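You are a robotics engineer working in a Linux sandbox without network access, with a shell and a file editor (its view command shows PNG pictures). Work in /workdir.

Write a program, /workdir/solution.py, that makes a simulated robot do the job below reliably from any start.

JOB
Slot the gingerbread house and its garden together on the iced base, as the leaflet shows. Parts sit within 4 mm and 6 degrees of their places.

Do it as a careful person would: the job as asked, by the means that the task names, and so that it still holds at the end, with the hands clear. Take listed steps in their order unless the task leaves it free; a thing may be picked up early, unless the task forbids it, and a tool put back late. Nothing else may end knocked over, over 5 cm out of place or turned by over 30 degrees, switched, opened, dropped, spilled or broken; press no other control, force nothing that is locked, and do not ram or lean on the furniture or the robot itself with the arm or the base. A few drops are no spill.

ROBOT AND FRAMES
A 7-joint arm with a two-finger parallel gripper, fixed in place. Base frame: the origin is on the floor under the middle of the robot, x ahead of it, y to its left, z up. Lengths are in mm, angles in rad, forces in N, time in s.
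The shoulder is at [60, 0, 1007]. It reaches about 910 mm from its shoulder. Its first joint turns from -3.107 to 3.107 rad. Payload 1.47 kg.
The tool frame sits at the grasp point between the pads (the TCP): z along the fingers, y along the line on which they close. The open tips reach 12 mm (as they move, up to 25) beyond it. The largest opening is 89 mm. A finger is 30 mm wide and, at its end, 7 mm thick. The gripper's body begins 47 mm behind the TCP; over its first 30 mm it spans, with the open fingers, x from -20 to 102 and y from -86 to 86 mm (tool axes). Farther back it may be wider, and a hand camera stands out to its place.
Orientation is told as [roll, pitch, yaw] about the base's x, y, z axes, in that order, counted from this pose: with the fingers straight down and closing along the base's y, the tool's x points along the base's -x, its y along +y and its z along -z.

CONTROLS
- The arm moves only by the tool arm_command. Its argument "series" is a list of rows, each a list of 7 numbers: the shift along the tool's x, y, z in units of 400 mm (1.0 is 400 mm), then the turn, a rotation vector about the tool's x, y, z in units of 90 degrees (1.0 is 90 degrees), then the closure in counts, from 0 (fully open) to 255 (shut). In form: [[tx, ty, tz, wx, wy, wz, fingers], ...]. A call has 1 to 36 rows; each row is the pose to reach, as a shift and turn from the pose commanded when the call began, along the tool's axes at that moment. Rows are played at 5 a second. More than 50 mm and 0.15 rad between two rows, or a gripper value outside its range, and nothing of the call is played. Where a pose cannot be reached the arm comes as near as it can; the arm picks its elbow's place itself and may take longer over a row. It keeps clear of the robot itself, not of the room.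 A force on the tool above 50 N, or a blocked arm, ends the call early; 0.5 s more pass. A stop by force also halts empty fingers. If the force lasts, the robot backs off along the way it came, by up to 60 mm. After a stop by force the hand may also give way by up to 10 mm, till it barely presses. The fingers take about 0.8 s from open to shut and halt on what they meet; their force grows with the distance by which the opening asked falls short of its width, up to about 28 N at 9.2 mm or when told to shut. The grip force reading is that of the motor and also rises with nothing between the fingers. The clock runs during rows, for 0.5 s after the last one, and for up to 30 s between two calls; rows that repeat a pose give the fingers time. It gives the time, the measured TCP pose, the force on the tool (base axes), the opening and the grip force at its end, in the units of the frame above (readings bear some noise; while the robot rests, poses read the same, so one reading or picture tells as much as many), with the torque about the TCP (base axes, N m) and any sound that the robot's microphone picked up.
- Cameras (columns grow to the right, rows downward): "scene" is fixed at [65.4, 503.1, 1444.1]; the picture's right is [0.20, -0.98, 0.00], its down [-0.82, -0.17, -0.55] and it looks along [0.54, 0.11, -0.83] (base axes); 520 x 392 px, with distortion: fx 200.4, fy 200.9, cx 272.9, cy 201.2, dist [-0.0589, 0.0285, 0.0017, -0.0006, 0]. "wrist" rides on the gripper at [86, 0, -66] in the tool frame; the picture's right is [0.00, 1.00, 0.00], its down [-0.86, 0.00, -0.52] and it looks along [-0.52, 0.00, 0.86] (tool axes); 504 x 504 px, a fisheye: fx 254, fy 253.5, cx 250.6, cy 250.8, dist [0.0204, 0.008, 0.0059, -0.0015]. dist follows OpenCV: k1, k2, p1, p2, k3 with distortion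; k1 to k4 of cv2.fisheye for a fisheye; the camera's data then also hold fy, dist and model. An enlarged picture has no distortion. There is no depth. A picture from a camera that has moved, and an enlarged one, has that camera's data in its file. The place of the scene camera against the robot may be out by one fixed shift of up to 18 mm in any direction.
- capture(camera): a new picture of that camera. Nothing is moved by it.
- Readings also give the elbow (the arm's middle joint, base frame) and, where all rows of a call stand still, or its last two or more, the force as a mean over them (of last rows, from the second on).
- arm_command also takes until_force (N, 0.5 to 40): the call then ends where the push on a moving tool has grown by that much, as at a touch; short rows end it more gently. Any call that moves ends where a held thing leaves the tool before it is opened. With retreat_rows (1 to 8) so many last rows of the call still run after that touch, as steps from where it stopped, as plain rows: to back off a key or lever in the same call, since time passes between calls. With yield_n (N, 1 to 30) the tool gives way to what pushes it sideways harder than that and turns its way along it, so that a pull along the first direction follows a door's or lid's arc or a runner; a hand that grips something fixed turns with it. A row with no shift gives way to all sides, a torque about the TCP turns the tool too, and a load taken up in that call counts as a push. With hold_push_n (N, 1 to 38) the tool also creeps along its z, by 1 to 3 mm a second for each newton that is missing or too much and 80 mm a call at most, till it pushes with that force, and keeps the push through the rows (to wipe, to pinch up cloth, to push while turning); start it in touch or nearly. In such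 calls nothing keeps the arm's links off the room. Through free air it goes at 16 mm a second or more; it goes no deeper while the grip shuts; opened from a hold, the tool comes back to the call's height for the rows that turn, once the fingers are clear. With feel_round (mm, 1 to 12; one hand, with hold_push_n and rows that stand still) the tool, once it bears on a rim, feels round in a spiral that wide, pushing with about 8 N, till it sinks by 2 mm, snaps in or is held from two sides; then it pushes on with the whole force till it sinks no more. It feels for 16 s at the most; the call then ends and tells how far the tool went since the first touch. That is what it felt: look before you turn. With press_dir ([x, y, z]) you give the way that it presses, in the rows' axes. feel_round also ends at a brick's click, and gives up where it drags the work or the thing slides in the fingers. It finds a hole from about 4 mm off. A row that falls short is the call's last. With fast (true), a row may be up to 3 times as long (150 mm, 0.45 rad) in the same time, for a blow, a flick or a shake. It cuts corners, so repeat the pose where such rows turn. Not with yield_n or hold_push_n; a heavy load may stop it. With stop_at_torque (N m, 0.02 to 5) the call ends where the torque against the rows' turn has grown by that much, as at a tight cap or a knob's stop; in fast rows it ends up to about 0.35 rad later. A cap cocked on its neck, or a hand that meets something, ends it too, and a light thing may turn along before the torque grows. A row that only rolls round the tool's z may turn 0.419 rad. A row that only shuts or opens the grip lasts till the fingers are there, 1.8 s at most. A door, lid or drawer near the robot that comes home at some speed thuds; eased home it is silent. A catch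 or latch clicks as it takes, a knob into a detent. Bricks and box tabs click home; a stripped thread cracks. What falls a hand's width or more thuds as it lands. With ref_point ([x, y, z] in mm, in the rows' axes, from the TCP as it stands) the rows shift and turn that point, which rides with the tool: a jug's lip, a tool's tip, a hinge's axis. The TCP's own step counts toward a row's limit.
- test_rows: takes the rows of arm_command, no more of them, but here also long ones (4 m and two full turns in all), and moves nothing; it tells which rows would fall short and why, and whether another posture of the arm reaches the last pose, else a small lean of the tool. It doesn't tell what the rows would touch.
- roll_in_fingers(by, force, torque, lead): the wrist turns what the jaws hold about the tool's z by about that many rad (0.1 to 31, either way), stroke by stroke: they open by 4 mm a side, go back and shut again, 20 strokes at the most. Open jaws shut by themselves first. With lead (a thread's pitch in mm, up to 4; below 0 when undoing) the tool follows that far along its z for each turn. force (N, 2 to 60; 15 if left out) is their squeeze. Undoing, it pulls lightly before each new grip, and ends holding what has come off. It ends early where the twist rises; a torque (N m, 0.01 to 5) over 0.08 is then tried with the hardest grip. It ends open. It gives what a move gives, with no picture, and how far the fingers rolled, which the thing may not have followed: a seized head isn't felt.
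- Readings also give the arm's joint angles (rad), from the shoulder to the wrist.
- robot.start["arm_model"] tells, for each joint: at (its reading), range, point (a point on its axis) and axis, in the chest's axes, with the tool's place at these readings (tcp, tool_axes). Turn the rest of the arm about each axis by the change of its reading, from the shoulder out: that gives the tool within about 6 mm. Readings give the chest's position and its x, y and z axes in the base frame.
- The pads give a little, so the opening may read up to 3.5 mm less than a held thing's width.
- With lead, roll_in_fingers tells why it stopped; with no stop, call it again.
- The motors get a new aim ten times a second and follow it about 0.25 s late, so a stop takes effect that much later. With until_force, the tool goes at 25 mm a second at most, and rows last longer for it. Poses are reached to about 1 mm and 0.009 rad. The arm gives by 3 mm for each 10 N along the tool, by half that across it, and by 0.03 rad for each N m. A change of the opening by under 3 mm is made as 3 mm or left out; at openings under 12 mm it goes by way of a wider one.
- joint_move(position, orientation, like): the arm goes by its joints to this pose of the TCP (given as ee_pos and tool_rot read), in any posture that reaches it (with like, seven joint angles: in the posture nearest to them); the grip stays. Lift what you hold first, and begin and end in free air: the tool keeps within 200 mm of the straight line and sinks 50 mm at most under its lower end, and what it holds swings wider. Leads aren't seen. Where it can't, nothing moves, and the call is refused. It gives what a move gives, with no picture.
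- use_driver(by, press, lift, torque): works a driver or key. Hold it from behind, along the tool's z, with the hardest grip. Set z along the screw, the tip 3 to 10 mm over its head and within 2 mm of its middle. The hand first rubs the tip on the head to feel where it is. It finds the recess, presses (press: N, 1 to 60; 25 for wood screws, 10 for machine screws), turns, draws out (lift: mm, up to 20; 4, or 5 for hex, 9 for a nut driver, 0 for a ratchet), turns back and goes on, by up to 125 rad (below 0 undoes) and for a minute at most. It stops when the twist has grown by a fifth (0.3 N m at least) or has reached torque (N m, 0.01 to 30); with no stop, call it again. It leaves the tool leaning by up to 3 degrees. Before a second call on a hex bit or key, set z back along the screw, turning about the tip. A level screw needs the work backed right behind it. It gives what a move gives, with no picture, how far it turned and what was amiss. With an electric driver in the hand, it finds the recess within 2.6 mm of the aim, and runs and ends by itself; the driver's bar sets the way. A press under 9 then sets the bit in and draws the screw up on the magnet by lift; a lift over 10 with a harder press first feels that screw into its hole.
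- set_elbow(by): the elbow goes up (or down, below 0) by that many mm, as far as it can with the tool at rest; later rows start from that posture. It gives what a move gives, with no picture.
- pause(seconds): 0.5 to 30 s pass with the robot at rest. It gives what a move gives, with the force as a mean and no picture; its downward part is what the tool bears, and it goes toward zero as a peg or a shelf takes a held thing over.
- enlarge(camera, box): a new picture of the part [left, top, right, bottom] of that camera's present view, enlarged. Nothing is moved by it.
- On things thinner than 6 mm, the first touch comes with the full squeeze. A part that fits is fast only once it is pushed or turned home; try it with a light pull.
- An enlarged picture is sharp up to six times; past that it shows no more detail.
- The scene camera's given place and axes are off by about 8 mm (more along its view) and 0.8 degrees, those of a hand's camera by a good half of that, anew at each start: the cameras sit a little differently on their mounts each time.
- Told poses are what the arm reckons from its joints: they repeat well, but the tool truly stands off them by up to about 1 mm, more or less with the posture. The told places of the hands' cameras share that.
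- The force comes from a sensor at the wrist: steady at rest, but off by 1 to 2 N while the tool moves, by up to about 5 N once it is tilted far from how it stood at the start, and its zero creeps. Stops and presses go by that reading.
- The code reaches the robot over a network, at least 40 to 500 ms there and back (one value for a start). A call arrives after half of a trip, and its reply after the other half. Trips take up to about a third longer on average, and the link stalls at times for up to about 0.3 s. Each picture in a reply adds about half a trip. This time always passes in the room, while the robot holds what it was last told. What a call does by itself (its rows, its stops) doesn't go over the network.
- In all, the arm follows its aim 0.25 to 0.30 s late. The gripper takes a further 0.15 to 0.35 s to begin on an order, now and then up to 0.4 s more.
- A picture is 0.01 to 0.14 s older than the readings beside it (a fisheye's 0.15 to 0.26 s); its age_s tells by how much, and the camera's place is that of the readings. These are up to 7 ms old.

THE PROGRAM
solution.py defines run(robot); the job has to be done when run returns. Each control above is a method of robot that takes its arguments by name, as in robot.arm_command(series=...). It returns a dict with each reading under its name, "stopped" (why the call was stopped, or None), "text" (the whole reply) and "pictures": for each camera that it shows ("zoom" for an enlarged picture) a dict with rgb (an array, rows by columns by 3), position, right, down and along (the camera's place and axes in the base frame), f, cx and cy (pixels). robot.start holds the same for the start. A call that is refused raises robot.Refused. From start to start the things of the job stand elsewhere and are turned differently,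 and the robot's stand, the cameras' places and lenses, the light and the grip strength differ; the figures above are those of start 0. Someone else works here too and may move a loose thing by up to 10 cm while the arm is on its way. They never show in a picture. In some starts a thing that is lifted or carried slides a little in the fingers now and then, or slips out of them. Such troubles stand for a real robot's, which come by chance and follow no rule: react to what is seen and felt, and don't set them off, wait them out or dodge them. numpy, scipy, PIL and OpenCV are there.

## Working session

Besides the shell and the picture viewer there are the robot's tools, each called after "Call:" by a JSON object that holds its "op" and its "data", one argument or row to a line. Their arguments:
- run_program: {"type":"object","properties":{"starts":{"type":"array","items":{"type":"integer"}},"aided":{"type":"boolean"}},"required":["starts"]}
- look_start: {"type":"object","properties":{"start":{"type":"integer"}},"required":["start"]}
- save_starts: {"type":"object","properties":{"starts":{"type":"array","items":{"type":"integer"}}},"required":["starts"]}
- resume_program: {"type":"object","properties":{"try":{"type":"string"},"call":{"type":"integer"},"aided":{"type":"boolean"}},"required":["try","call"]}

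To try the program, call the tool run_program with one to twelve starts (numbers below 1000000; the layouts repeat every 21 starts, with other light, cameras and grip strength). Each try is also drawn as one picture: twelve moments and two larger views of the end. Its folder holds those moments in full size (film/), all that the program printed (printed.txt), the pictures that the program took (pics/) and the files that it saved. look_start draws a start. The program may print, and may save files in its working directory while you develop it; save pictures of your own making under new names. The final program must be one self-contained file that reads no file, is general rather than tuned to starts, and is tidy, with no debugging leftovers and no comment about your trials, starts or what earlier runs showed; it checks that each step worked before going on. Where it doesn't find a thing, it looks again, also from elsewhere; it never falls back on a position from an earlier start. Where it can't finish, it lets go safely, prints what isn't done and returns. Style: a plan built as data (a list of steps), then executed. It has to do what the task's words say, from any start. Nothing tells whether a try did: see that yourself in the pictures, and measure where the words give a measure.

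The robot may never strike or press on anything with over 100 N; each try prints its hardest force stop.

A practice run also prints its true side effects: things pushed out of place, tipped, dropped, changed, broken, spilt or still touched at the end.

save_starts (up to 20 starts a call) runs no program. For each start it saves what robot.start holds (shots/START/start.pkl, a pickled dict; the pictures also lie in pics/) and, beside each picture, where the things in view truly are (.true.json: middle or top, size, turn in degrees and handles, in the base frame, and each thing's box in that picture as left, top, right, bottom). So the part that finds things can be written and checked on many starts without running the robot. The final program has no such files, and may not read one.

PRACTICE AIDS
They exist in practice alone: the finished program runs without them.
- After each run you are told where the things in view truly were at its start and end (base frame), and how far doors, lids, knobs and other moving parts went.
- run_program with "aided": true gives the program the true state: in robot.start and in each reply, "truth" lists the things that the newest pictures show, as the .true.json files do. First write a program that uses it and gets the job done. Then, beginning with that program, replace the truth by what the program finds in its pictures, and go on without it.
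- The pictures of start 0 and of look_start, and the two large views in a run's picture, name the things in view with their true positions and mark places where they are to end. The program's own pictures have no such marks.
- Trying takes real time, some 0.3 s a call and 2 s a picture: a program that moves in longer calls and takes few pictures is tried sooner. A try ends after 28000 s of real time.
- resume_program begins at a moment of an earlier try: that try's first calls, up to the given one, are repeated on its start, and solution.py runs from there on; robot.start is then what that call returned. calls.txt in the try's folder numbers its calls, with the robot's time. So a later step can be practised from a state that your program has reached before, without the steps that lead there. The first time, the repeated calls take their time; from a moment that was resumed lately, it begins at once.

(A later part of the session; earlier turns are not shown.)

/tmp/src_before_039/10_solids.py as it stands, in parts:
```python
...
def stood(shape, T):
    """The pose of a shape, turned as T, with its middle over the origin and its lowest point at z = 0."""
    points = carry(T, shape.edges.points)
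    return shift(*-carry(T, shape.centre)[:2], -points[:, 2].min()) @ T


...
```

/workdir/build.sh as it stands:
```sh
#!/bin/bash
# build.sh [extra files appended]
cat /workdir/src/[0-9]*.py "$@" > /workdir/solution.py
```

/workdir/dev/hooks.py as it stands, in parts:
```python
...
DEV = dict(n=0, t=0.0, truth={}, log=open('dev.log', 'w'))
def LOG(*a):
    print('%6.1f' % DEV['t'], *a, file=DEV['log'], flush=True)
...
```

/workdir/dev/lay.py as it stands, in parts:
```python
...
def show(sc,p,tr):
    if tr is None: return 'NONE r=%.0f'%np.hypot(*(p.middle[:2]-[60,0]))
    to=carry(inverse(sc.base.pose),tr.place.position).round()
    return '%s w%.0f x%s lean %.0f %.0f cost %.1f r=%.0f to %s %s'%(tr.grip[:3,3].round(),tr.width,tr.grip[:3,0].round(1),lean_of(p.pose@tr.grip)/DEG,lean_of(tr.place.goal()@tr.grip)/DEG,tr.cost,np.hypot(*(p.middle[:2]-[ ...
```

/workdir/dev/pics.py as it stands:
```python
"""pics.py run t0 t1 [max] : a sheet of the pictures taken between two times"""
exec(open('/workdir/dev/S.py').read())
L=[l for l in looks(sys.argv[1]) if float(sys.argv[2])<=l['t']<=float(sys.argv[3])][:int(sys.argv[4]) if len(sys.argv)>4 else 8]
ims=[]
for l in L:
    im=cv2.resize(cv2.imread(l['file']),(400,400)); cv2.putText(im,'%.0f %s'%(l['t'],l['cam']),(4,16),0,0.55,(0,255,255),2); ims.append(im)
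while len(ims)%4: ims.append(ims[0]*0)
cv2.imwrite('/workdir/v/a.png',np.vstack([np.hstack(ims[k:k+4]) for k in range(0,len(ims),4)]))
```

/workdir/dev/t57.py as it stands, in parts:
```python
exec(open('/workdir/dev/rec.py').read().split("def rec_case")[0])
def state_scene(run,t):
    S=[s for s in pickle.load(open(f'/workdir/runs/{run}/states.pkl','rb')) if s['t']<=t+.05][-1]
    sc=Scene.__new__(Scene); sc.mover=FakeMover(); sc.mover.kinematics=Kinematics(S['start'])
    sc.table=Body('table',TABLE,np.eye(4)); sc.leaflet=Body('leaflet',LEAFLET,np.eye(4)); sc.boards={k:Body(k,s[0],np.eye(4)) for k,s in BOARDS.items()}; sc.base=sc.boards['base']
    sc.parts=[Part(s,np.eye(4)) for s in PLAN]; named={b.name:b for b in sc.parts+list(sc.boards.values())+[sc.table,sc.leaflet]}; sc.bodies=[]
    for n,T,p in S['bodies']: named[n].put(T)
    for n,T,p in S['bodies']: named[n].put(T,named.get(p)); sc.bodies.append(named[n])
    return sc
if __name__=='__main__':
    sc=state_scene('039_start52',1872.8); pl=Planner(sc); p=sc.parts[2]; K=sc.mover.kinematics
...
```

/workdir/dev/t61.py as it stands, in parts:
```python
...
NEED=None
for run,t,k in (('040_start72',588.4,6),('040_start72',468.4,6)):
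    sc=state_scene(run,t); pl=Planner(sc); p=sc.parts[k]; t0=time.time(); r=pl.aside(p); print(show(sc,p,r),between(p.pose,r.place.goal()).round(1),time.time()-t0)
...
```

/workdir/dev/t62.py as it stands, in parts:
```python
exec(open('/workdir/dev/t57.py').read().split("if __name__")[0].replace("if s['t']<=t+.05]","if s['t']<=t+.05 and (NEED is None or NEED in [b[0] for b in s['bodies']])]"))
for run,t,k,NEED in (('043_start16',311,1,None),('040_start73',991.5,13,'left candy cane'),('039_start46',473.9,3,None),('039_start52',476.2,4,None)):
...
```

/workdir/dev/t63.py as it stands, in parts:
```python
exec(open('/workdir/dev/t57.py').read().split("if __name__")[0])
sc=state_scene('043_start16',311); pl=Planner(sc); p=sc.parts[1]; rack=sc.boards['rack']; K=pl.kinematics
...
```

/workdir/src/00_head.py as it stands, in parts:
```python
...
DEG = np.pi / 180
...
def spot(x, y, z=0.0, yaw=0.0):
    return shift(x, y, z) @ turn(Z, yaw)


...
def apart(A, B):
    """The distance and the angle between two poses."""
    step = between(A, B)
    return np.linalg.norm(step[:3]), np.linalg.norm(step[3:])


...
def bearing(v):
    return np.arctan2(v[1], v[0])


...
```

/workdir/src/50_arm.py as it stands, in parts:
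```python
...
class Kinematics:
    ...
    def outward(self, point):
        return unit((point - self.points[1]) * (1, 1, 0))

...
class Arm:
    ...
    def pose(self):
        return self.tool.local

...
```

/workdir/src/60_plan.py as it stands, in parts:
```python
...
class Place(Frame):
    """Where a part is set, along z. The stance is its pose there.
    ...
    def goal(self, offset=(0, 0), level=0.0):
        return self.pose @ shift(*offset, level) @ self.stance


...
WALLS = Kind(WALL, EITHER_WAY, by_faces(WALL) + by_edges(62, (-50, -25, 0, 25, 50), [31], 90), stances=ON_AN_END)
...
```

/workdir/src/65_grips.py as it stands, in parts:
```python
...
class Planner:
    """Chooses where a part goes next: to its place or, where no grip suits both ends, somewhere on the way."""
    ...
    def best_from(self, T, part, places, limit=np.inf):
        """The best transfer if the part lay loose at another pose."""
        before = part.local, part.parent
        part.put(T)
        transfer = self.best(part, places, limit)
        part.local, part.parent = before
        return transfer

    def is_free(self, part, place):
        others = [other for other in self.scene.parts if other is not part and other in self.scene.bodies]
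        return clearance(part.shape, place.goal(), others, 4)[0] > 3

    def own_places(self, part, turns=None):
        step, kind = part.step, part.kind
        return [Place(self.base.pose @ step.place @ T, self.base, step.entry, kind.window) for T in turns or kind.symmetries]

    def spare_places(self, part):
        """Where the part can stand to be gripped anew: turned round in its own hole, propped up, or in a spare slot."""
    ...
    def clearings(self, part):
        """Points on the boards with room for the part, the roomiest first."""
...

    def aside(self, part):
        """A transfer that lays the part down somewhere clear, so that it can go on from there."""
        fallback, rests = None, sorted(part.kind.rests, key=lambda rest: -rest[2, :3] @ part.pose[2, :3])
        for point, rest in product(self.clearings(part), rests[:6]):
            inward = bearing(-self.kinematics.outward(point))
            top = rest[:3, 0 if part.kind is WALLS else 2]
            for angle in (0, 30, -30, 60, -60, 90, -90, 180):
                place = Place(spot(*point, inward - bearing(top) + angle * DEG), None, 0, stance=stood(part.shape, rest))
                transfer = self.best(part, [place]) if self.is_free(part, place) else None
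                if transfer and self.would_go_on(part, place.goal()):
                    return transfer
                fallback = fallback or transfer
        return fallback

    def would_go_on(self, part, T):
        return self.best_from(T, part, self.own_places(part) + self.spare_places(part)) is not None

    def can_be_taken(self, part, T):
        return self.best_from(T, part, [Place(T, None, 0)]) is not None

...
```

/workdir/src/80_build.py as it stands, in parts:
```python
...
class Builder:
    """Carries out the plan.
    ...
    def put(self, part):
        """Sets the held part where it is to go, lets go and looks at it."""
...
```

```bash
cd /workdir; cat dev/sec.sh; for s in 12 15 20; do echo == $s; dev/sec.sh 043_start$s "snowman" "grip \(|TROUBLE|examined|nose|DONE|RECOG|STOP|closed" 170 45; done
```

```text
#!/bin/bash
# sec.sh run "part regex" pattern width max : the log of the steps that match
awk -v p="$2" '/ MOVE /{on=($0 ~ p)} /INSPECT/{on=("INSPECT" ~ p)} on' /workdir/runs/$1/dev.log | grep -v '^ *[0-9.]* \{8\}' | grep -v 'grip None' | grep -E "${3:-.}" | sed -E 's/np.float64//; s/np\.//g; s/array//g; s/ +/ /g; s/stopped in row//; s/the force on the tool changed by as much as was ask/force/' | cut -c1-${4:-150} | head -${5:-80}
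== 12
 500.9 grip (([ 1., 3., 52.]), ([-0.3, -1. , -0.2]), 'lean 10 10 cost 5.1', 'w', (22.6), 'to', ([-112., 70., -9.])) 5.9s
 525.1 closed 25.2 F 22.5 joints [0.41 0.13 0.11 2.44 0.1 0.73 0.41]
 528.5 TROUBLE the fingers missed the snowman
 540.7 RECOGNISE (True_, True_) [383. 199. 767.] [384.1 199.4 768.5] [ 0.02 -0.01 1. ] 
 540.7 nose True [384.2 199.97 739.99] [-0. -0.02 1. ] 109.3
 565.7 nose True [383.65 199.41 739.24] [-0. -0. 1.] 108.4
 565.7 examined True [ 259.9 -223.3 -12. 0. 0. 159.6] 
 577.6 examined True [-0.9 0.5 0.5 0.1 -0. 0.4] 
 593.5 examined True [ 322. -115.3 -98. -0.1 0. 3.3] 
 593.5 grip (([ -6., -11., 50.]), ([-0.4, -0.7, -0.5]), 'lean 30 30 cost 7.2', 'w', (22.6), 'to', ([-112., 70., -9.])) 0.2s
 608.1 closed 22.1 F 14.6 joints [ 0.64 0.36 -0.27 2.14 0.42 1.14 0.31]
 636.5 STOP  8: forcee [-0.5, 0.2, 0.0] w 22.1
 652.6 nose True [396.41 541.88 752.42] [0.01 0. 1. ] -49.2
 652.6 examined True [ 0.5 0.6 1.2 -0.4 0.4 2. ] 
 652.6 DONE snowman [ 0. 0. -0. -0. -0. -0.] rounds 3
== 15
 372.4 grip (([15., -4., 22.]), ([-0.3, 0.1, -0.9]), 'lean 13 12 cost 6.5', 'w', (30.0), 'to', ([ 402., -138., -1.])) 0.1s
 372.4 grip (([15., -4., 22.]), ([-0.3, 0.1, -0.9]), 'lean 13 12 cost 6.5', 'w', (30.0), 'to', ([ 402., -138., -1.])) 0.2s
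 372.4 grip (([15., -4., 22.]), ([-0.3, 0.1, -0.9]), 'lean 13 12 cost 6.5', 'w', (30.0), 'to', ([ 402., -138., -1.])) 0.1s
 372.4 grip (([12., -3., 14.]), ([ 0.2, -0. , 1. ]), 'lean 6 2 cost 6.0', 'w', (30.0), 'to', ([ 402., -138., -1.])) 0.2s
 372.4 grip (([12., -3., 14.]), ([ 0.2, -0. , 1. ]), 'lean 6 2 cost 6.0', 'w', (30.0), 'to', ([ 402., -138., -1.])) 0.1s
 372.4 grip (([12., -3., 14.]), ([ 0.2, -0. , 1. ]), 'lean 6 2 cost 6.0', 'w', (30.0), 'to', ([ 402., -138., -1.])) 0.2s
 372.4 grip (([12., -3., 14.]), ([ 0.2, -0. , 1. ]), 'lean 6 2 cost 6.0', 'w', (30.0), 'to', ([ 402., -138., -1.])) 0.2s
 372.4 grip (([12., -3., 14.]), ([ 0.2, -0. , 1. ]), 'lean 6 2 cost 6.0', 'w', (30.0), 'to', ([ 402., -138., -1.])) 0.1s
 372.4 grip (([17., -4., 19.]), ([-0.2, 0. , -1. ]), 'lean 6 15 cost 7.5', 'w', (30.0), 'to', ([ 402., -138., -1.])) 0.1s
 372.4 grip (([17., -4., 19.]), ([-0.2, 0. , -1. ]), 'lean 6 15 cost 7.6', 'w', (30.0), 'to', ([ 402., -138., -1.])) 0.1s
 372.4 grip (([16., -4., 14.]), ([ 0.2, -0. , 1. ]), 'lean 6 15 cost 6.7', 'w', (30.0), 'to', ([ 402., -138., -1.])) 0.1s
 372.4 grip (([16., -4., 14.]), ([ 0.2, -0. , 1. ]), 'lean 6 15 cost 6.8', 'w', (30.0), 'to', ([ 402., -138., -1.])) 0.2s
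 372.4 grip (([13., -8., 11.]), ([ 0.3, -0.2, 0.9]), 'lean 15 12 cost 7.3', 'w', (30.0), 'to', ([ 402., -138., -1.])) 0.1s
 372.4 grip (([13., -8., 11.]), ([ 0.3, -0.2, 0.9]), 'lean 15 12 cost 7.3', 'w', (30.0), 'to', ([ 402., -138., -1.])) 0.2s
 372.4 grip (([13., -8., 11.]), ([ 0.3, -0.2, 0.9]), 'lean 15 12 cost 7.3', 'w', (30.0), 'to', ([ 402., -138., -1.])) 0.1s
 372.4 grip (([16., -4., 14.]), ([ 0.2, -0. , 1. ]), 'lean 6 15 cost 6.7', 'w', (30.0), 'to', ([ 402., -138., -1.])) 0.1s
 372.4 grip (([17., -4., 19.]), ([-0.2, 0. , -1. ]), 'lean 6 15 cost 7.6', 'w', (30.0), 'to', ([ 402., -138., -1.])) 0.1s
 372.4 grip (([16., -4., 14.]), ([ 0.2, -0. , 1. ]), 'lean 6 15 cost 6.7', 'w', (30.0), 'to', ([ 402., -138., -1.])) 0.1s
 372.4 grip (([17., -4., 19.]), ([-0.2, 0. , -1. ]), 'lean 6 15 cost 7.6', 'w', (30.0), 'to', ([ 402., -138., -1.])) 0.1s
 372.4 grip (([20., -0., 18.]), ([ 0.2, -0. , 1. ]), 'lean 21 2 cost 7.4', 'w', (30.0), 'to', ([ 402., -138., -1.])) 0.1s
 372.4 grip (([16., -4., 14.]), ([ 0.2, -0. , 1. ]), 'lean 6 15 cost 6.8', 'w', (30.0), 'to', ([ 402., -138., -1.])) 0.2s
 372.4 grip (([20., -0., 18.]), ([ 0.2, -0. , 1. ]), 'lean 21 2 cost 7.4', 'w', (30.0), 'to', ([ 402., -138., -1.])) 0.2s
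 372.4 grip (([20., -0., 18.]), ([ 0.2, -0. , 1. ]), 'lean 21 2 cost 7.4', 'w', (30.0), 'to', ([ 402., -138., -1.])) 0.2s
 372.4 grip (([16., -4., 14.]), ([ 0.2, -0. , 1. ]), 'lean 6 15 cost 6.8', 'w', (30.0), 'to', ([ 402., -138., -1.])) 0.2s
 372.4 grip (([16., -9., 20.]), ([-0.3, 0.2, -0.9]), 'lean 15 19 cost 9.7', 'w', (30.0), 'to', ([ 402., -138., -1.])) 0.1s
 372.4 grip (([ 12., -22., 41.]), ([-0.2, 0.4, 0.9]), 'lean 41 60 cost 24.4', 'w', (22.6), 'to', ([-112., 70., -9.])) 0.5s
 407.0 closed 29.6 F 22.1 joints [-0.07 1.14 0.19 0.87 -0.47 1.12 -2.22]
 430.8 nose True [700.6 -11.87 776.41] [-0.99 -0.01 -0.14] 97.9
 430.8 examined True [ 532.6 -188.5 26.1 -0.1 -106.8 67.3] 
 430.8 grip (([ 11., -11., 22.]), ([-0.2, 0.2, -0.9]), 'lean 12 12 cost 5.8', 'w', (30.0), 'to', ([ 402., -138., -1.])) 0.2s
 430.8 grip (([ 12., -22., 41.]), ([-0.2, 0.4, 0.9]), 'lean 41 60 cost 24.4', 'w', (22.6), 'to', ([-112., 70., -9.])) 0.6s
 447.5 closed 28.8 F 22.9 joints [ 0.07 0.88 -0.12 1.23 0.07 1.24 -0.05]
 466.6 nose True [702.69 -12.95 776.41] [-0.99 0.04 -0.14] 95.1
 466.6 examined True [ 534.8 -187.7 26.1 -2.7 -106.2 65.4] 
 466.6 grip (([ 11., -11., 22.]), ([-0.2, 0.2, -0.9]), 'lean 12 12 cost 5.8', 'w', (30.0), 'to', ([ 402., -138., -1.])) 0.2s
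 466.6 grip (([ 12., -22., 41.]), ([-0.2, 0.4, 0.9]), 'lean 41 60 cost 24.4', 'w', (22.6), 'to', ([-112., 70., -9.])) 0.5s
 483.2 closed 28.8 F 22.4 joints [ 0.08 0.89 -0.14 1.22 0.09 1.25 -0.03]
 502.0 nose True [702.43 -12.84 776.41] [-0.99 0.01 -0.14] 96.7
 502.0 examined True [ 534.6 -187.8 26.1 -1.2 -106.6 66.5] 
 502.0 grip (([ 11., -11., 22.]), ([-0.2, 0.2, -0.9]), 'lean 12 12 cost 5.8', 'w', (30.0), 'to', ([ 402., -138., -1.])) 0.2s
 502.0 grip (([ 12., -22., 41.]), ([-0.2, 0.4, 0.9]), 'lean 41 60 cost 24.4', 'w', (22.6), 'to', ([-112., 70., -9.])) 0.5s
 518.4 closed 28.8 F 22.1 joints [ 0.08 0.9 -0.15 1.2 0.1 1.26 -0.04]
 537.2 nose True [701.67 -12.7 776.41] [-0.99 0.01 -0.14] 97.5
 537.2 examined True [ 533.9 -188.3 26.1 1.6 -106. 64.4] 
 537.2 grip (([ 11., -19., 45.]), ([-0.2, 0.4, 0.9]), 'lean 41 60 cost 26.6', 'w', (22.6), 'to', ([-112., 70., -9.])) 0.1s
== 20
 587.3 grip (([ 0., 0., 51.]), ([-0.5, 0.9, 0. ]), 'lean 0 0 cost 4.8', 'w', (22.6), 'to', ([-112., 70., -9.])) 5.6s
 609.6 closed 23.7 F 19.5 joints [ 0.56 0.19 0.09 2.38 -0.04 0.58 2.42]
 621.6 STOP  9: the held thing left the tool; the commanded pose is [0.3, -0.6, 0.9] w 13.5
 621.6 TROUBLE the arm didn't get through
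 643.4 examined False [ 0. -0. 0. 0. 0. 0.] 
 667.7 RECOGNISE (True_, True_) [401. 505. 769.] [420.5 548.2 775.8] [-0.44 0.89 -0.15] 
 667.7 nose True [403.18 570.41 780.15] [ 0.61 -0.78 -0.15] 64.1
 695.1 nose True [404.13 570.55 779.8 ] [ 0.59 -0.8 -0.14] 66.4
 695.1 examined True [ 6.4 -2. 27.1 19.7 96.1 2.6] 
 712.3 examined True [-0.5 -0.1 0.3 0. 0. 0.1] 
 717.5 grip (([-12., 3., 14.]), ([ 0.2, -0. , -1. ]), 'lean 2 2 cost 6.6', 'w', (30.0), 'to', ([-100., -75., 0.])) 0.3s
 717.5 grip (([-12., 3., 14.]), ([-0.2, 0. , 1. ]), 'lean 2 2 cost 6.0', 'w', (30.0), 'to', ([-100., -75., 0.])) 0.2s
 717.5 grip (([-12., 3., 14.]), ([-0.2, 0. , 1. ]), 'lean 2 2 cost 6.0', 'w', (30.0), 'to', ([-100., -75., 0.])) 0.2s
 717.5 grip (([-12., 3., 14.]), ([-0.2, 0. , 1. ]), 'lean 2 2 cost 5.4', 'w', (30.0), 'to', ([-100., -75., 0.])) 0.2s
 717.5 grip (([-12., 3., 14.]), ([-0.2, 0. , 1. ]), 'lean 2 2 cost 5.4', 'w', (30.0), 'to', ([-100., -75., 0.])) 0.2s
 717.5 grip (([-12., 3., 14.]), ([-0.2, 0. , 1. ]), 'lean 2 2 cost 5.4', 'w', (30.0), 'to', ([-100., -75., 0.])) 0.2s
 717.5 grip (([-12., 3., 14.]), ([-0.2, 0. , 1. ]), 'lean 2 2 cost 5.4', 'w', (30.0), 'to', ([-100., -75., 0.])) 0.2s
 717.5 grip (([-12., 3., 14.]), ([-0.2, 0. , 1. ]), 'lean 2 2 cost 5.4', 'w', (30.0), 'to', ([-100., -75., 0.])) 0.2s
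 717.5 grip (([-17., 0., 19.]), ([ 0.2, -0. , -1. ]), 'lean 13 2 cost 7.1', 'w', (30.0), 'to', ([-100., -75., 0.])) 0.2s
 717.5 grip (([-16., 0., 14.]), ([-0.2, 0. , 1. ]), 'lean 13 2 cost 7.0', 'w', (30.0), 'to', ([-100., -75., 0.])) 0.2s
 717.5 grip (([-16., 0., 14.]), ([-0.2, 0. , 1. ]), 'lean 13 2 cost 7.0', 'w', (30.0), 'to', ([-100., -75., 0.])) 0.3s
 717.5 grip (([-16., 0., 14.]), ([-0.2, 0. , 1. ]), 'lean 13 2 cost 6.4', 'w', (30.0), 'to', ([-100., -75., 0.])) 0.2s
 717.5 grip (([-16., 0., 14.]), ([-0.2, 0. , 1. ]), 'lean 13 2 cost 6.4', 'w', (30.0), 'to', ([-100., -75., 0.])) 0.2s
 717.5 grip (([-16., 0., 14.]), ([-0.2, 0. , 1. ]), 'lean 13 2 cost 6.4', 'w', (30.0), 'to', ([-100., -75., 0.])) 0.2s
 717.5 grip (([-16., 0., 14.]), ([-0.2, 0. , 1. ]), 'lean 13 2 cost 6.4', 'w', (30.0), 'to', ([-100., -75., 0.])) 0.2s
 717.5 grip (([-16., 0., 14.]), ([-0.2, 0. , 1. ]), 'lean 13 2 cost 6.4', 'w', (30.0), 'to', ([-100., -75., 0.])) 0.2s
 717.5 grip (([-17., 4., 19.]), ([ 0.2, -0. , -1. ]), 'lean 2 15 cost 7.5', 'w', (30.0), 'to', ([-100., -75., 0.])) 0.2s
 717.5 grip (([-17., 4., 19.]), ([ 0.2, -0. , -1. ]), 'lean 2 15 cost 7.5', 'w', (30.0), 'to', ([-100., -75., 0.])) 0.2s
 717.5 grip (([-16., 4., 14.]), ([-0.2, 0. , 1. ]), 'lean 2 15 cost 6.6', 'w', (30.0), 'to', ([-100., -75., 0.])) 0.2s
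 717.5 grip (([-16., 4., 14.]), ([-0.2, 0. , 1. ]), 'lean 2 15 cost 7.7', 'w', (30.0), 'to', ([-100., -75., 0.])) 0.3s
 717.5 grip (([-16., 4., 14.]), ([-0.2, 0. , 1. ]), 'lean 2 15 cost 6.6', 'w', (30.0), 'to', ([-100., -75., 0.])) 0.2s
 717.5 grip (([-19., 5., 15.]), ([-0.3, 0.1, 0.9]), 'lean 12 19 cost 9.2', 'w', (30.0), 'to', ([-100., -75., 0.])) 0.4s
 717.5 grip (([-16., 4., 14.]), ([-0.2, 0. , 1. ]), 'lean 2 15 cost 6.6', 'w', (30.0), 'to', ([-100., -75., 0.])) 0.2s
 717.5 grip (([-12., 22., 41.]), ([ 0.2, -0.4, 0.9]), 'lean 48 60 cost 17.6', 'w', (22.6), 'to', ([-112., 70., -9.])) 0.5s
 751.8 closed 28.9 F 17.2 joints [ 1.21 0.91 -0.31 1.22 0.26 1.09 1.8 ]
 784.4 nose True [332.56 449.59 780.54] [-0.86 0.47 -0.17] -96.9
 784.4 examined True [ 38.8 -138.6 27.6 121.5 -7.8 -97.6] 
 784.4 grip (([-14., 4., 24.]), ([ 0.2, -0. , -1. ]), 'lean 7 2 cost 6.6', 'w', (30.0), 'to', ([-100., -75., 0.])) 0.3s
 784.4 grip (([-16., 4., 17.]), ([ 0., -0., 1.]), 'lean 12 8 cost 6.3', 'w', (30.0), 'to', ([-100., -75., 0.])) 0.2s
 784.4 grip (([-16., 4., 17.]), ([ 0., -0., 1.]), 'lean 12 8 cost 6.3', 'w', (30.0), 'to', ([-100., -75., 0.])) 0.2s
 784.4 grip (([-12., 3., 14.]), ([-0.2, 0. , 1. ]), 'lean 7 2 cost 6.0', 'w', (30.0), 'to', ([-100., -75., 0.])) 0.2s
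 784.4 grip (([-12., 3., 14.]), ([-0.2, 0. , 1. ]), 'lean 7 2 cost 6.0', 'w', (30.0), 'to', ([-100., -75., 0.])) 0.3s
 784.4 grip (([-12., 3., 14.]), ([-0.2, 0. , 1. ]), 'lean 7 2 cost 6.0', 'w', (30.0), 'to', ([-100., -75., 0.])) 0.3s
 784.4 grip (([-12., 3., 14.]), ([-0.2, 0. , 1. ]), 'lean 7 2 cost 6.0', 'w', (30.0), 'to', ([-100., -75., 0.])) 0.3s
 784.4 grip (([-12., 3., 14.]), ([-0.2, 0. , 1. ]), 'lean 7 2 cost 6.0', 'w', (30.0), 'to', ([-100., -75., 0.])) 0.3s
```

```bash
cd /workdir; for s in 15 20; do echo == $s; dev/sec.sh 043_start$s "snowman" "MOVE|TROUBLE|examined|nose|DONE|RECOG|STOP|closed|-112., *70" 170 60; done; python3 dev/pics.py 043_start15 395 560 8
```

```text
== 15
 372.4 MOVE snowman
 372.4 grip (([ 12., -22., 41.]), ([-0.2, 0.4, 0.9]), 'lean 41 60 cost 24.4', 'w', (22.6), 'to', ([-112., 70., -9.])) 0.5s
 407.0 closed 29.6 F 22.1 joints [-0.07 1.14 0.19 0.87 -0.47 1.12 -2.22]
 430.8 nose True [700.6 -11.87 776.41] [-0.99 -0.01 -0.14] 97.9
 430.8 examined True [ 532.6 -188.5 26.1 -0.1 -106.8 67.3] 
 430.8 grip (([ 12., -22., 41.]), ([-0.2, 0.4, 0.9]), 'lean 41 60 cost 24.4', 'w', (22.6), 'to', ([-112., 70., -9.])) 0.6s
 447.5 closed 28.8 F 22.9 joints [ 0.07 0.88 -0.12 1.23 0.07 1.24 -0.05]
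 466.6 nose True [702.69 -12.95 776.41] [-0.99 0.04 -0.14] 95.1
 466.6 examined True [ 534.8 -187.7 26.1 -2.7 -106.2 65.4] 
 466.6 grip (([ 12., -22., 41.]), ([-0.2, 0.4, 0.9]), 'lean 41 60 cost 24.4', 'w', (22.6), 'to', ([-112., 70., -9.])) 0.5s
 483.2 closed 28.8 F 22.4 joints [ 0.08 0.89 -0.14 1.22 0.09 1.25 -0.03]
 502.0 nose True [702.43 -12.84 776.41] [-0.99 0.01 -0.14] 96.7
 502.0 examined True [ 534.6 -187.8 26.1 -1.2 -106.6 66.5] 
 502.0 grip (([ 12., -22., 41.]), ([-0.2, 0.4, 0.9]), 'lean 41 60 cost 24.4', 'w', (22.6), 'to', ([-112., 70., -9.])) 0.5s
 518.4 closed 28.8 F 22.1 joints [ 0.08 0.9 -0.15 1.2 0.1 1.26 -0.04]
 537.2 nose True [701.67 -12.7 776.41] [-0.99 0.01 -0.14] 97.5
 537.2 examined True [ 533.9 -188.3 26.1 1.6 -106. 64.4] 
 537.2 grip (([ 11., -19., 45.]), ([-0.2, 0.4, 0.9]), 'lean 41 60 cost 26.6', 'w', (22.6), 'to', ([-112., 70., -9.])) 0.1s
 537.2 grip (([ 0., 0., 51.]), ([-0.5, 0.9, 0. ]), 'lean 0 0 cost 4.8', 'w', (22.6), 'to', ([-112., 70., -9.])) 0.2s
 537.2 grip (([ 12., -22., 41.]), ([-0.2, 0.4, 0.9]), 'lean 41 60 cost 23.0', 'w', (22.6), 'to', ([-112., 70., -9.])) 0.1s
 537.2 grip (([ 0., 0., 51.]), ([0.3, 1. , 0. ]), 'lean 0 0 cost 4.8', 'w', (22.6), 'to', ([-112., 70., -9.])) 0.2s
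 550.3 closed 22.0 F 19.9 joints [ 0.19 0.51 -0.23 2.04 1.84 0.35 1.51]
 629.5 nose True [465.39 502.55 751.77] [ 0.01 -0.01 1. ] -134.9
 629.5 examined True [ -1. 0.1 0.5 -0.6 0.4 -89.1] 
 629.5 grip (([ 0., 0., 51.]), ([0.3, 1. , 0. ]), 'lean 1 0 cost 4.8', 'w', (22.6), 'to', ([-112., 70., -9.])) 0.2s
 646.9 closed 23.2 F 22.9 joints [ 0.95 0.78 -0.08 1.39 0.09 0.98 1.88]
 668.6 STOP  8: forcee [0.5, -1.3, 0.5] w 23.2
 683.9 nose True [465.8 502.58 751.56] [0.01 0. 1. ] -45.1
 683.9 examined True [-0.3 0.5 1.2 -0.4 0.4 0.5] 
 683.9 DONE snowman [ 0. -0. 0. -0. -0. -0.] rounds 6
== 20
 587.3 MOVE snowman
 587.3 grip (([ 0., 0., 51.]), ([-0.5, 0.9, 0. ]), 'lean 0 0 cost 4.8', 'w', (22.6), 'to', ([-112., 70., -9.])) 5.6s
 609.6 closed 23.7 F 19.5 joints [ 0.56 0.19 0.09 2.38 -0.04 0.58 2.42]
 621.6 STOP  9: the held thing left the tool; the commanded pose is [0.3, -0.6, 0.9] w 13.5
 621.6 TROUBLE the arm didn't get through
 643.4 examined False [ 0. -0. 0. 0. 0. 0.] 
 667.7 RECOGNISE (True_, True_) [401. 505. 769.] [420.5 548.2 775.8] [-0.44 0.89 -0.15] 
 667.7 nose True [403.18 570.41 780.15] [ 0.61 -0.78 -0.15] 64.1
 695.1 nose True [404.13 570.55 779.8 ] [ 0.59 -0.8 -0.14] 66.4
 695.1 examined True [ 6.4 -2. 27.1 19.7 96.1 2.6] 
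 712.3 examined True [-0.5 -0.1 0.3 0. 0. 0.1] 
 717.5 grip (([-12., 22., 41.]), ([ 0.2, -0.4, 0.9]), 'lean 48 60 cost 17.6', 'w', (22.6), 'to', ([-112., 70., -9.])) 0.5s
 751.8 closed 28.9 F 17.2 joints [ 1.21 0.91 -0.31 1.22 0.26 1.09 1.8 ]
 784.4 nose True [332.56 449.59 780.54] [-0.86 0.47 -0.17] -96.9
 784.4 examined True [ 38.8 -138.6 27.6 121.5 -7.8 -97.6] 
 784.4 grip (([-12., 22., 41.]), ([ 0.2, -0.4, 0.9]), 'lean 48 60 cost 17.6', 'w', (22.6), 'to', ([-112., 70., -9.])) 0.4s
 810.8 closed 29.6 F 17.2 joints [ 0.79 0.39 0.22 2.13 0.23 0.53 -1.87]
 813.2 STOP  7: the held thing left the tool; the commanded pose is [-0.3, -0.5, 0.7] w 20.3
 813.2 TROUBLE the snowman didn't come up
 829.4 RECOGNISE (True_, True_) [308. 463. 769.] [312.7 464.3 775.5] [ 0.62 -0.77 -0.15] 
 829.4 nose False [337.09 450.23 779.84] [-0.86 0.5 -0.15] 66.9
 854.8 nose False [336.01 450.65 780.71] [-0.86 0.49 -0.16] 67.5
 868.1 nose True [337.56 451.56 781.74] [-0.85 0.5 -0.15] -112.8
 876.8 nose True [337.24 450.2 779.96] [-0.86 0.49 -0.14] -109.6
 876.8 examined True [ 41.7 -135. 27. 112.4 -24.5 -89.4] 
 896.7 examined True [-0.4 -0. 0.3 0.1 -0. 0.1] 
 902.1 grip (([-12., 22., 41.]), ([ 0.2, -0.4, 0.9]), 'lean 43 60 cost 14.1', 'w', (22.6), 'to', ([-112., 70., -9.])) 0.1s
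 902.1 grip (([ 0., 0., 51.]), ([-0.5, 0.9, 0. ]), 'lean 0 0 cost 4.8', 'w', (22.6), 'to', ([-112., 70., -9.])) 0.2s
 921.7 closed 22.1 F 13.1 joints [ 1.12 0.45 0.24 2.1 -1.2 0.92 -0.27]
 952.3 STOP  9: forcee [0.7, -1.2, 2.4] w 22.1
 965.8 nose True [401.72 575.14 754.11] [-0.02 0.02 1. ] 51.4
 965.8 examined True [ 2.8 0.7 2.1 -1.4 -0.9 95.2] 
 965.8 grip (([ 0., 0., 51.]), ([-0.5, 0.9, 0. ]), 'lean 2 0 cost 4.8', 'w', (22.6), 'to', ([-112., 70., -9.])) 0.2s
 988.1 closed 22.1 F 12.5 joints [ 0.75 0.95 0.49 1.17 -0.47 1.14 -1.73]
1015.4 STOP  8: forcee [0.1, -0.4, 1.2] w 22.1
1032.7 nose True [401.09 576.83 754.16] [ 0. -0.01 1. ] -42.7
1032.7 examined True [-0.6 0.3 1.2 0.2 0.4 1.1] 
1032.7 DONE snowman [ 0. -0. 0. 0. 0. -0.] rounds 7
```

View /workdir/v/a.png

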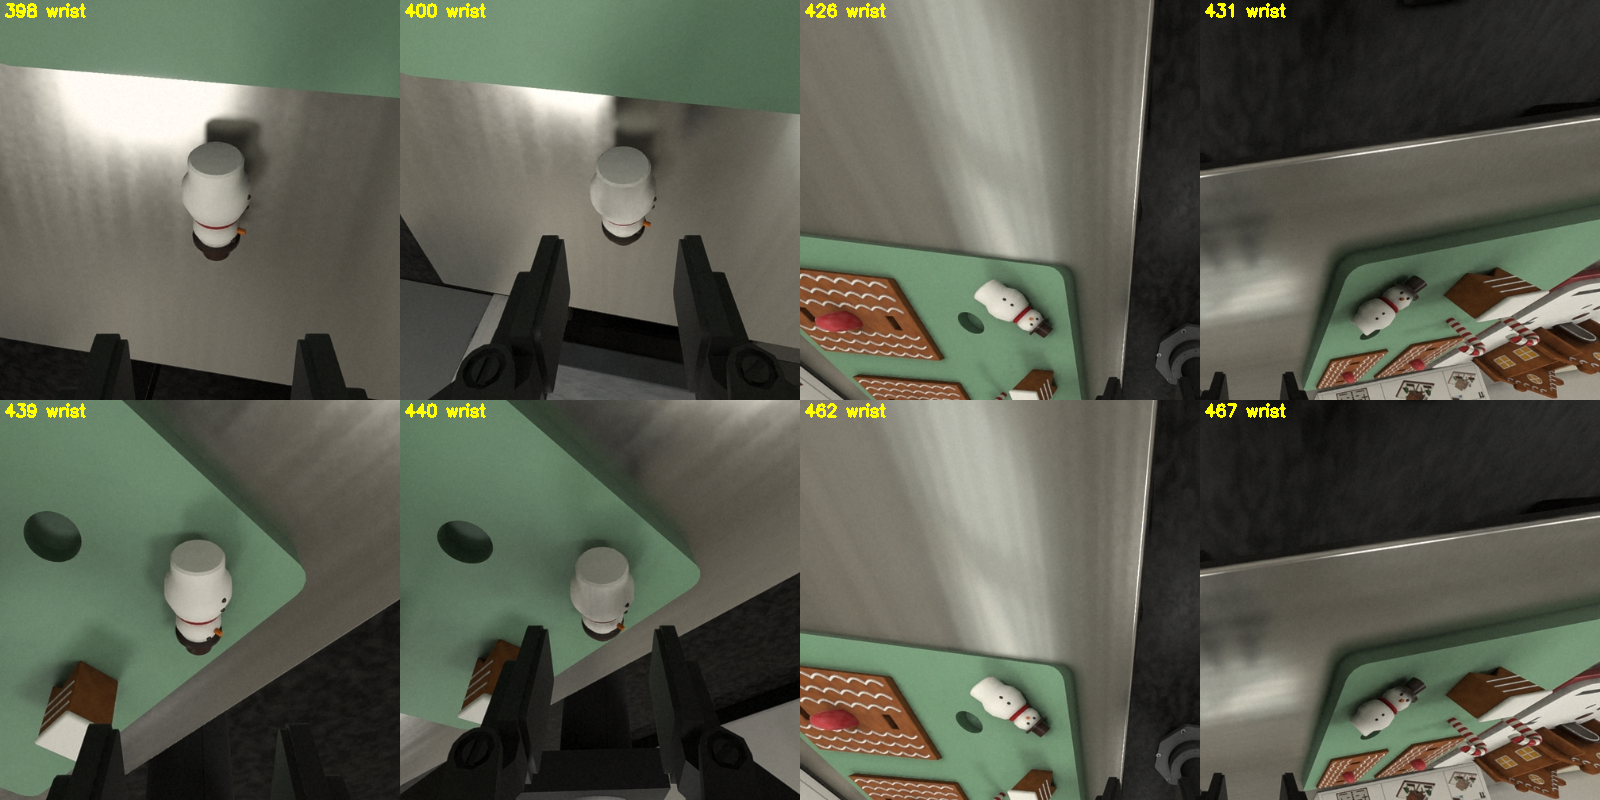

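```bash
cd /workdir; python3 - <<'E'
import sys; sys.path.insert(0,'/workdir/dev'); from ed import sub
s=open('src/65_grips.py').read()
i=s.index('    def aside(self, part):'); j=s.index('    def can_be_taken')
s=s[:i]+'''    def aside(self, part):
        """A transfer that lays the part down somewhere clear, from where it can best go on.

        The longer the search lasts, the less is asked.
        """
        rests = sorted(part.kind.rests, key=lambda rest: -rest[2, :3] @ part.pose[2, :3])
        onward, best, least = self.own_places(part) + self.spare_places(part), None, np.inf
        for k, (rest, point, angle) in enumerate(product(rests[:6], self.clearings(part), (0, 30, -30, 60, -60, 90, -90, 180))):
            yaw = bearing(-self.kinematics.outward(point)) - bearing(rest[:3, 0 if part.kind is WALLS else 2])
            place = Place(spot(*point, yaw + angle * DEG), None, 0, stance=stood(part.shape, rest))
            is_new = np.any(apart(place.goal(), part.pose) > np.array([20, 20 * DEG]))
            if is_new and self.is_free(part, place) and (first := self.best(part, [place])):
                second = self.best_from(place.goal(), part, onward, least)
                best, least = (first, second.cost) if second else (best or first, least)
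            if least < 14 + k / 10:
                break
        return best

'''+s[j:]
open('src/65_grips.py','w').write(s)
E
grep -n would_go_on src/*.py dev/*.py | head; ./build.sh; cat > dev/t64.py <<'E'
exec(open('/workdir/dev/t57.py').read().split("if __name__")[0].replace("if s['t']<=t+.05]","if s['t']<=t+.05 and (NEED is None or NEED in [b[0] for b in s['bodies']])]"))
for run,t,k,NEED in (('043_start15',372.4,5,None),('043_start15',430.8,5,None),('043_start20',717.5,5,None),('043_start20',784.4,5,None),('040_start72',468.4,6,None)):
    sc=state_scene(run,t); pl=Planner(sc); p=sc.parts[k]
    t0=time.time(); r=pl.aside(p); print(run,t,show(sc,p,r),'%.1fs'%(time.time()-t0))
    p.put(r.place.goal()); print('    ',show(sc,p,pl.onward(p)))
E
python3 dev/t64.py
```

```text
043_start15 372.4 [16. -4. 14.] w30 x[ 0.2 -0.   1. ] lean 6 15 cost 6.7 r=724 to [-100.  -75.    0.] LAY 26.5s
     [ 12. -22.  41.] w23 x[-0.2  0.4  0.9] lean 48 60 cost 18.5 r=501 to [-112.   70.   -9.] 
043_start15 430.8 [ 11. -11.  22.] w30 x[-0.2  0.2 -0.9] lean 12 12 cost 5.8 r=612 to [ 402. -138.   -1.] LAY 1.5s
     [ 11. -19.  43.] w23 x[-0.3  0.6  0.8] lean 50 50 cost 12.9 r=613 to [-112.   70.   -9.] 
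043_start20 717.5 [-16.   4.  14.] w30 x[-0.2  0.   1. ] lean 2 15 cost 6.6 r=656 to [-100.  -75.    0.] LAY 37.3s
     [-12.  22.  41.] w23 x[ 0.2 -0.4  0.9] lean 48 60 cost 17.6 r=526 to [-112.   70.   -9.] 
043_start20 784.4 [-13.   8.  11.] w30 x[-0.3  0.2  0.9] lean 13 12 cost 6.4 r=525 to [100. -75.   0.] LAY 38.6s
     [-11.  19.  49.] w23 x[-0.4  0.7 -0.6] lean 64 40 cost 24.0 r=510 to [-112.   70.   -9.] 
040_start72 468.4 [ 0. -5. 33.] w18 x[0. 1. 0.] lean 0 0 cost 6.5 r=619 to [ 29. 406.  -1.] LAY 3.2s
     [ 0. 11. 35.] w18 x[ 0.   0.6 -0.8] lean 50 60 cost 15.0 r=536 to [-36.  40.  70.] 
```

```bash
cd /workdir; cat > dev/b45.py <<'E'

_init3 = Builder.__init__
def _init4(self, robot):
    _init3(self, robot)
    rng = np.random.default_rng([DEV['seed'], int(np.abs(robot.start['pictures']['wrist']['rgb']).astype(int).sum() % 100000)])
    DEV['drop_steps'] = sorted(rng.choice(DEV.get('pool', range(17)), DEV.get('count', 4), replace=False).tolist())
    LOG('DROPS', DEV['drop_steps'])
Builder.__init__ = _init4
DEV.update(limit=3300, drop_span=(2.3, 7.0), seed=1, count=4)
Builder.ROUNDS = 12
E
./build.sh dev/hooks.py dev/drops.py dev/b45.py; python3 -c "import solution"; cat dev/dropstats.py; cat dev/check.py
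```

```text
import glob,re,sys,collections
picks=collections.Counter(); drops=collections.Counter()
for d in sorted(glob.glob('/workdir/runs/0*_start*')):
    n=int(d.split('/')[-1][:3])
    if n<int(sys.argv[1]): continue
    try: L=open(d+'/dev.log').read().split('\n')
    except: continue
    cur=None; ev=[]; closed=None; k=0
    for l in L:
        m=re.match(r'\s*([\d.]+) MOVE (.*)',l)
        if m: cur=m[2].replace('left ','').replace('right ','').replace('back ','').replace('front ','')
        m=re.match(r'\s*([\d.]+)\s+closed ([\d.]+) F ([\d.]+)',l)
        if m: picks[cur]+=1; closed=(float(m[1]),m[2],m[3]); k+=1
        if 'left the tool' in l and closed:
            t=float(l.split()[0]); drops[cur]+=1; ev.append('%s#%d +%.0fs F%s'%(cur,k,t-closed[0],closed[2]))
    print(d.split('/')[-1],k,ev)
for p in picks: print(p,picks[p],drops[p])
"""paste-free check: reads the 'truly, at the end' line from stdin and prints the errors against the places"""
import sys,re,numpy as np
G={'side wall':[(-45,40,22,90),(45,40,22,90)],'gable':[(0,0,45,0),(0,80,45,0)],'door':[(0,-12,15,0)],'dark tree half':[(-102,-35,24,0),(102,-35,24,0)],'light tree half':[(-102,-35,29,90),(102,-35,29,90)],'fence':[(-78,-94,9,0),(78,-94,9,0)],'roof panel':[(-43.5,40,79,0),(43.5,40,79,0)],'cane':[(-45.5,-58,23,0),(45.5,-58,23,0)],'snowman':[(-112,70,20,0)],'chimney':[(0,40,116,0)]}
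for line in sys.stdin:
    T=[(n.strip(),np.array(eval(p)),float(a)) for n,p,a in re.findall(r'([a-z ]+) middle (\[.*?\]), turned (-?[\d.]+)',line)]
    if not T: continue
    b=[t for t in T if 'base' in t[0]][0]; a=np.radians(b[2]); R=np.array([[np.cos(a),np.sin(a)],[-np.sin(a),np.cos(a)]]); out=[]
    for n,p,t in T:
        for k,g in G.items():
            if n.endswith(k):
                q=np.r_[R@(p-b[1])[:2],p[2]-761]; x=min(g,key=lambda x:np.linalg.norm(q-x[:3])); out.append((np.linalg.norm(q-x[:3]),abs((t-b[2]-x[3]+90)%180-90),k))
    print(len(out),'worst %.1f mm %s'%max(out)[::2],'| %.0f deg %s'%max(o[1:] for o in out))
```

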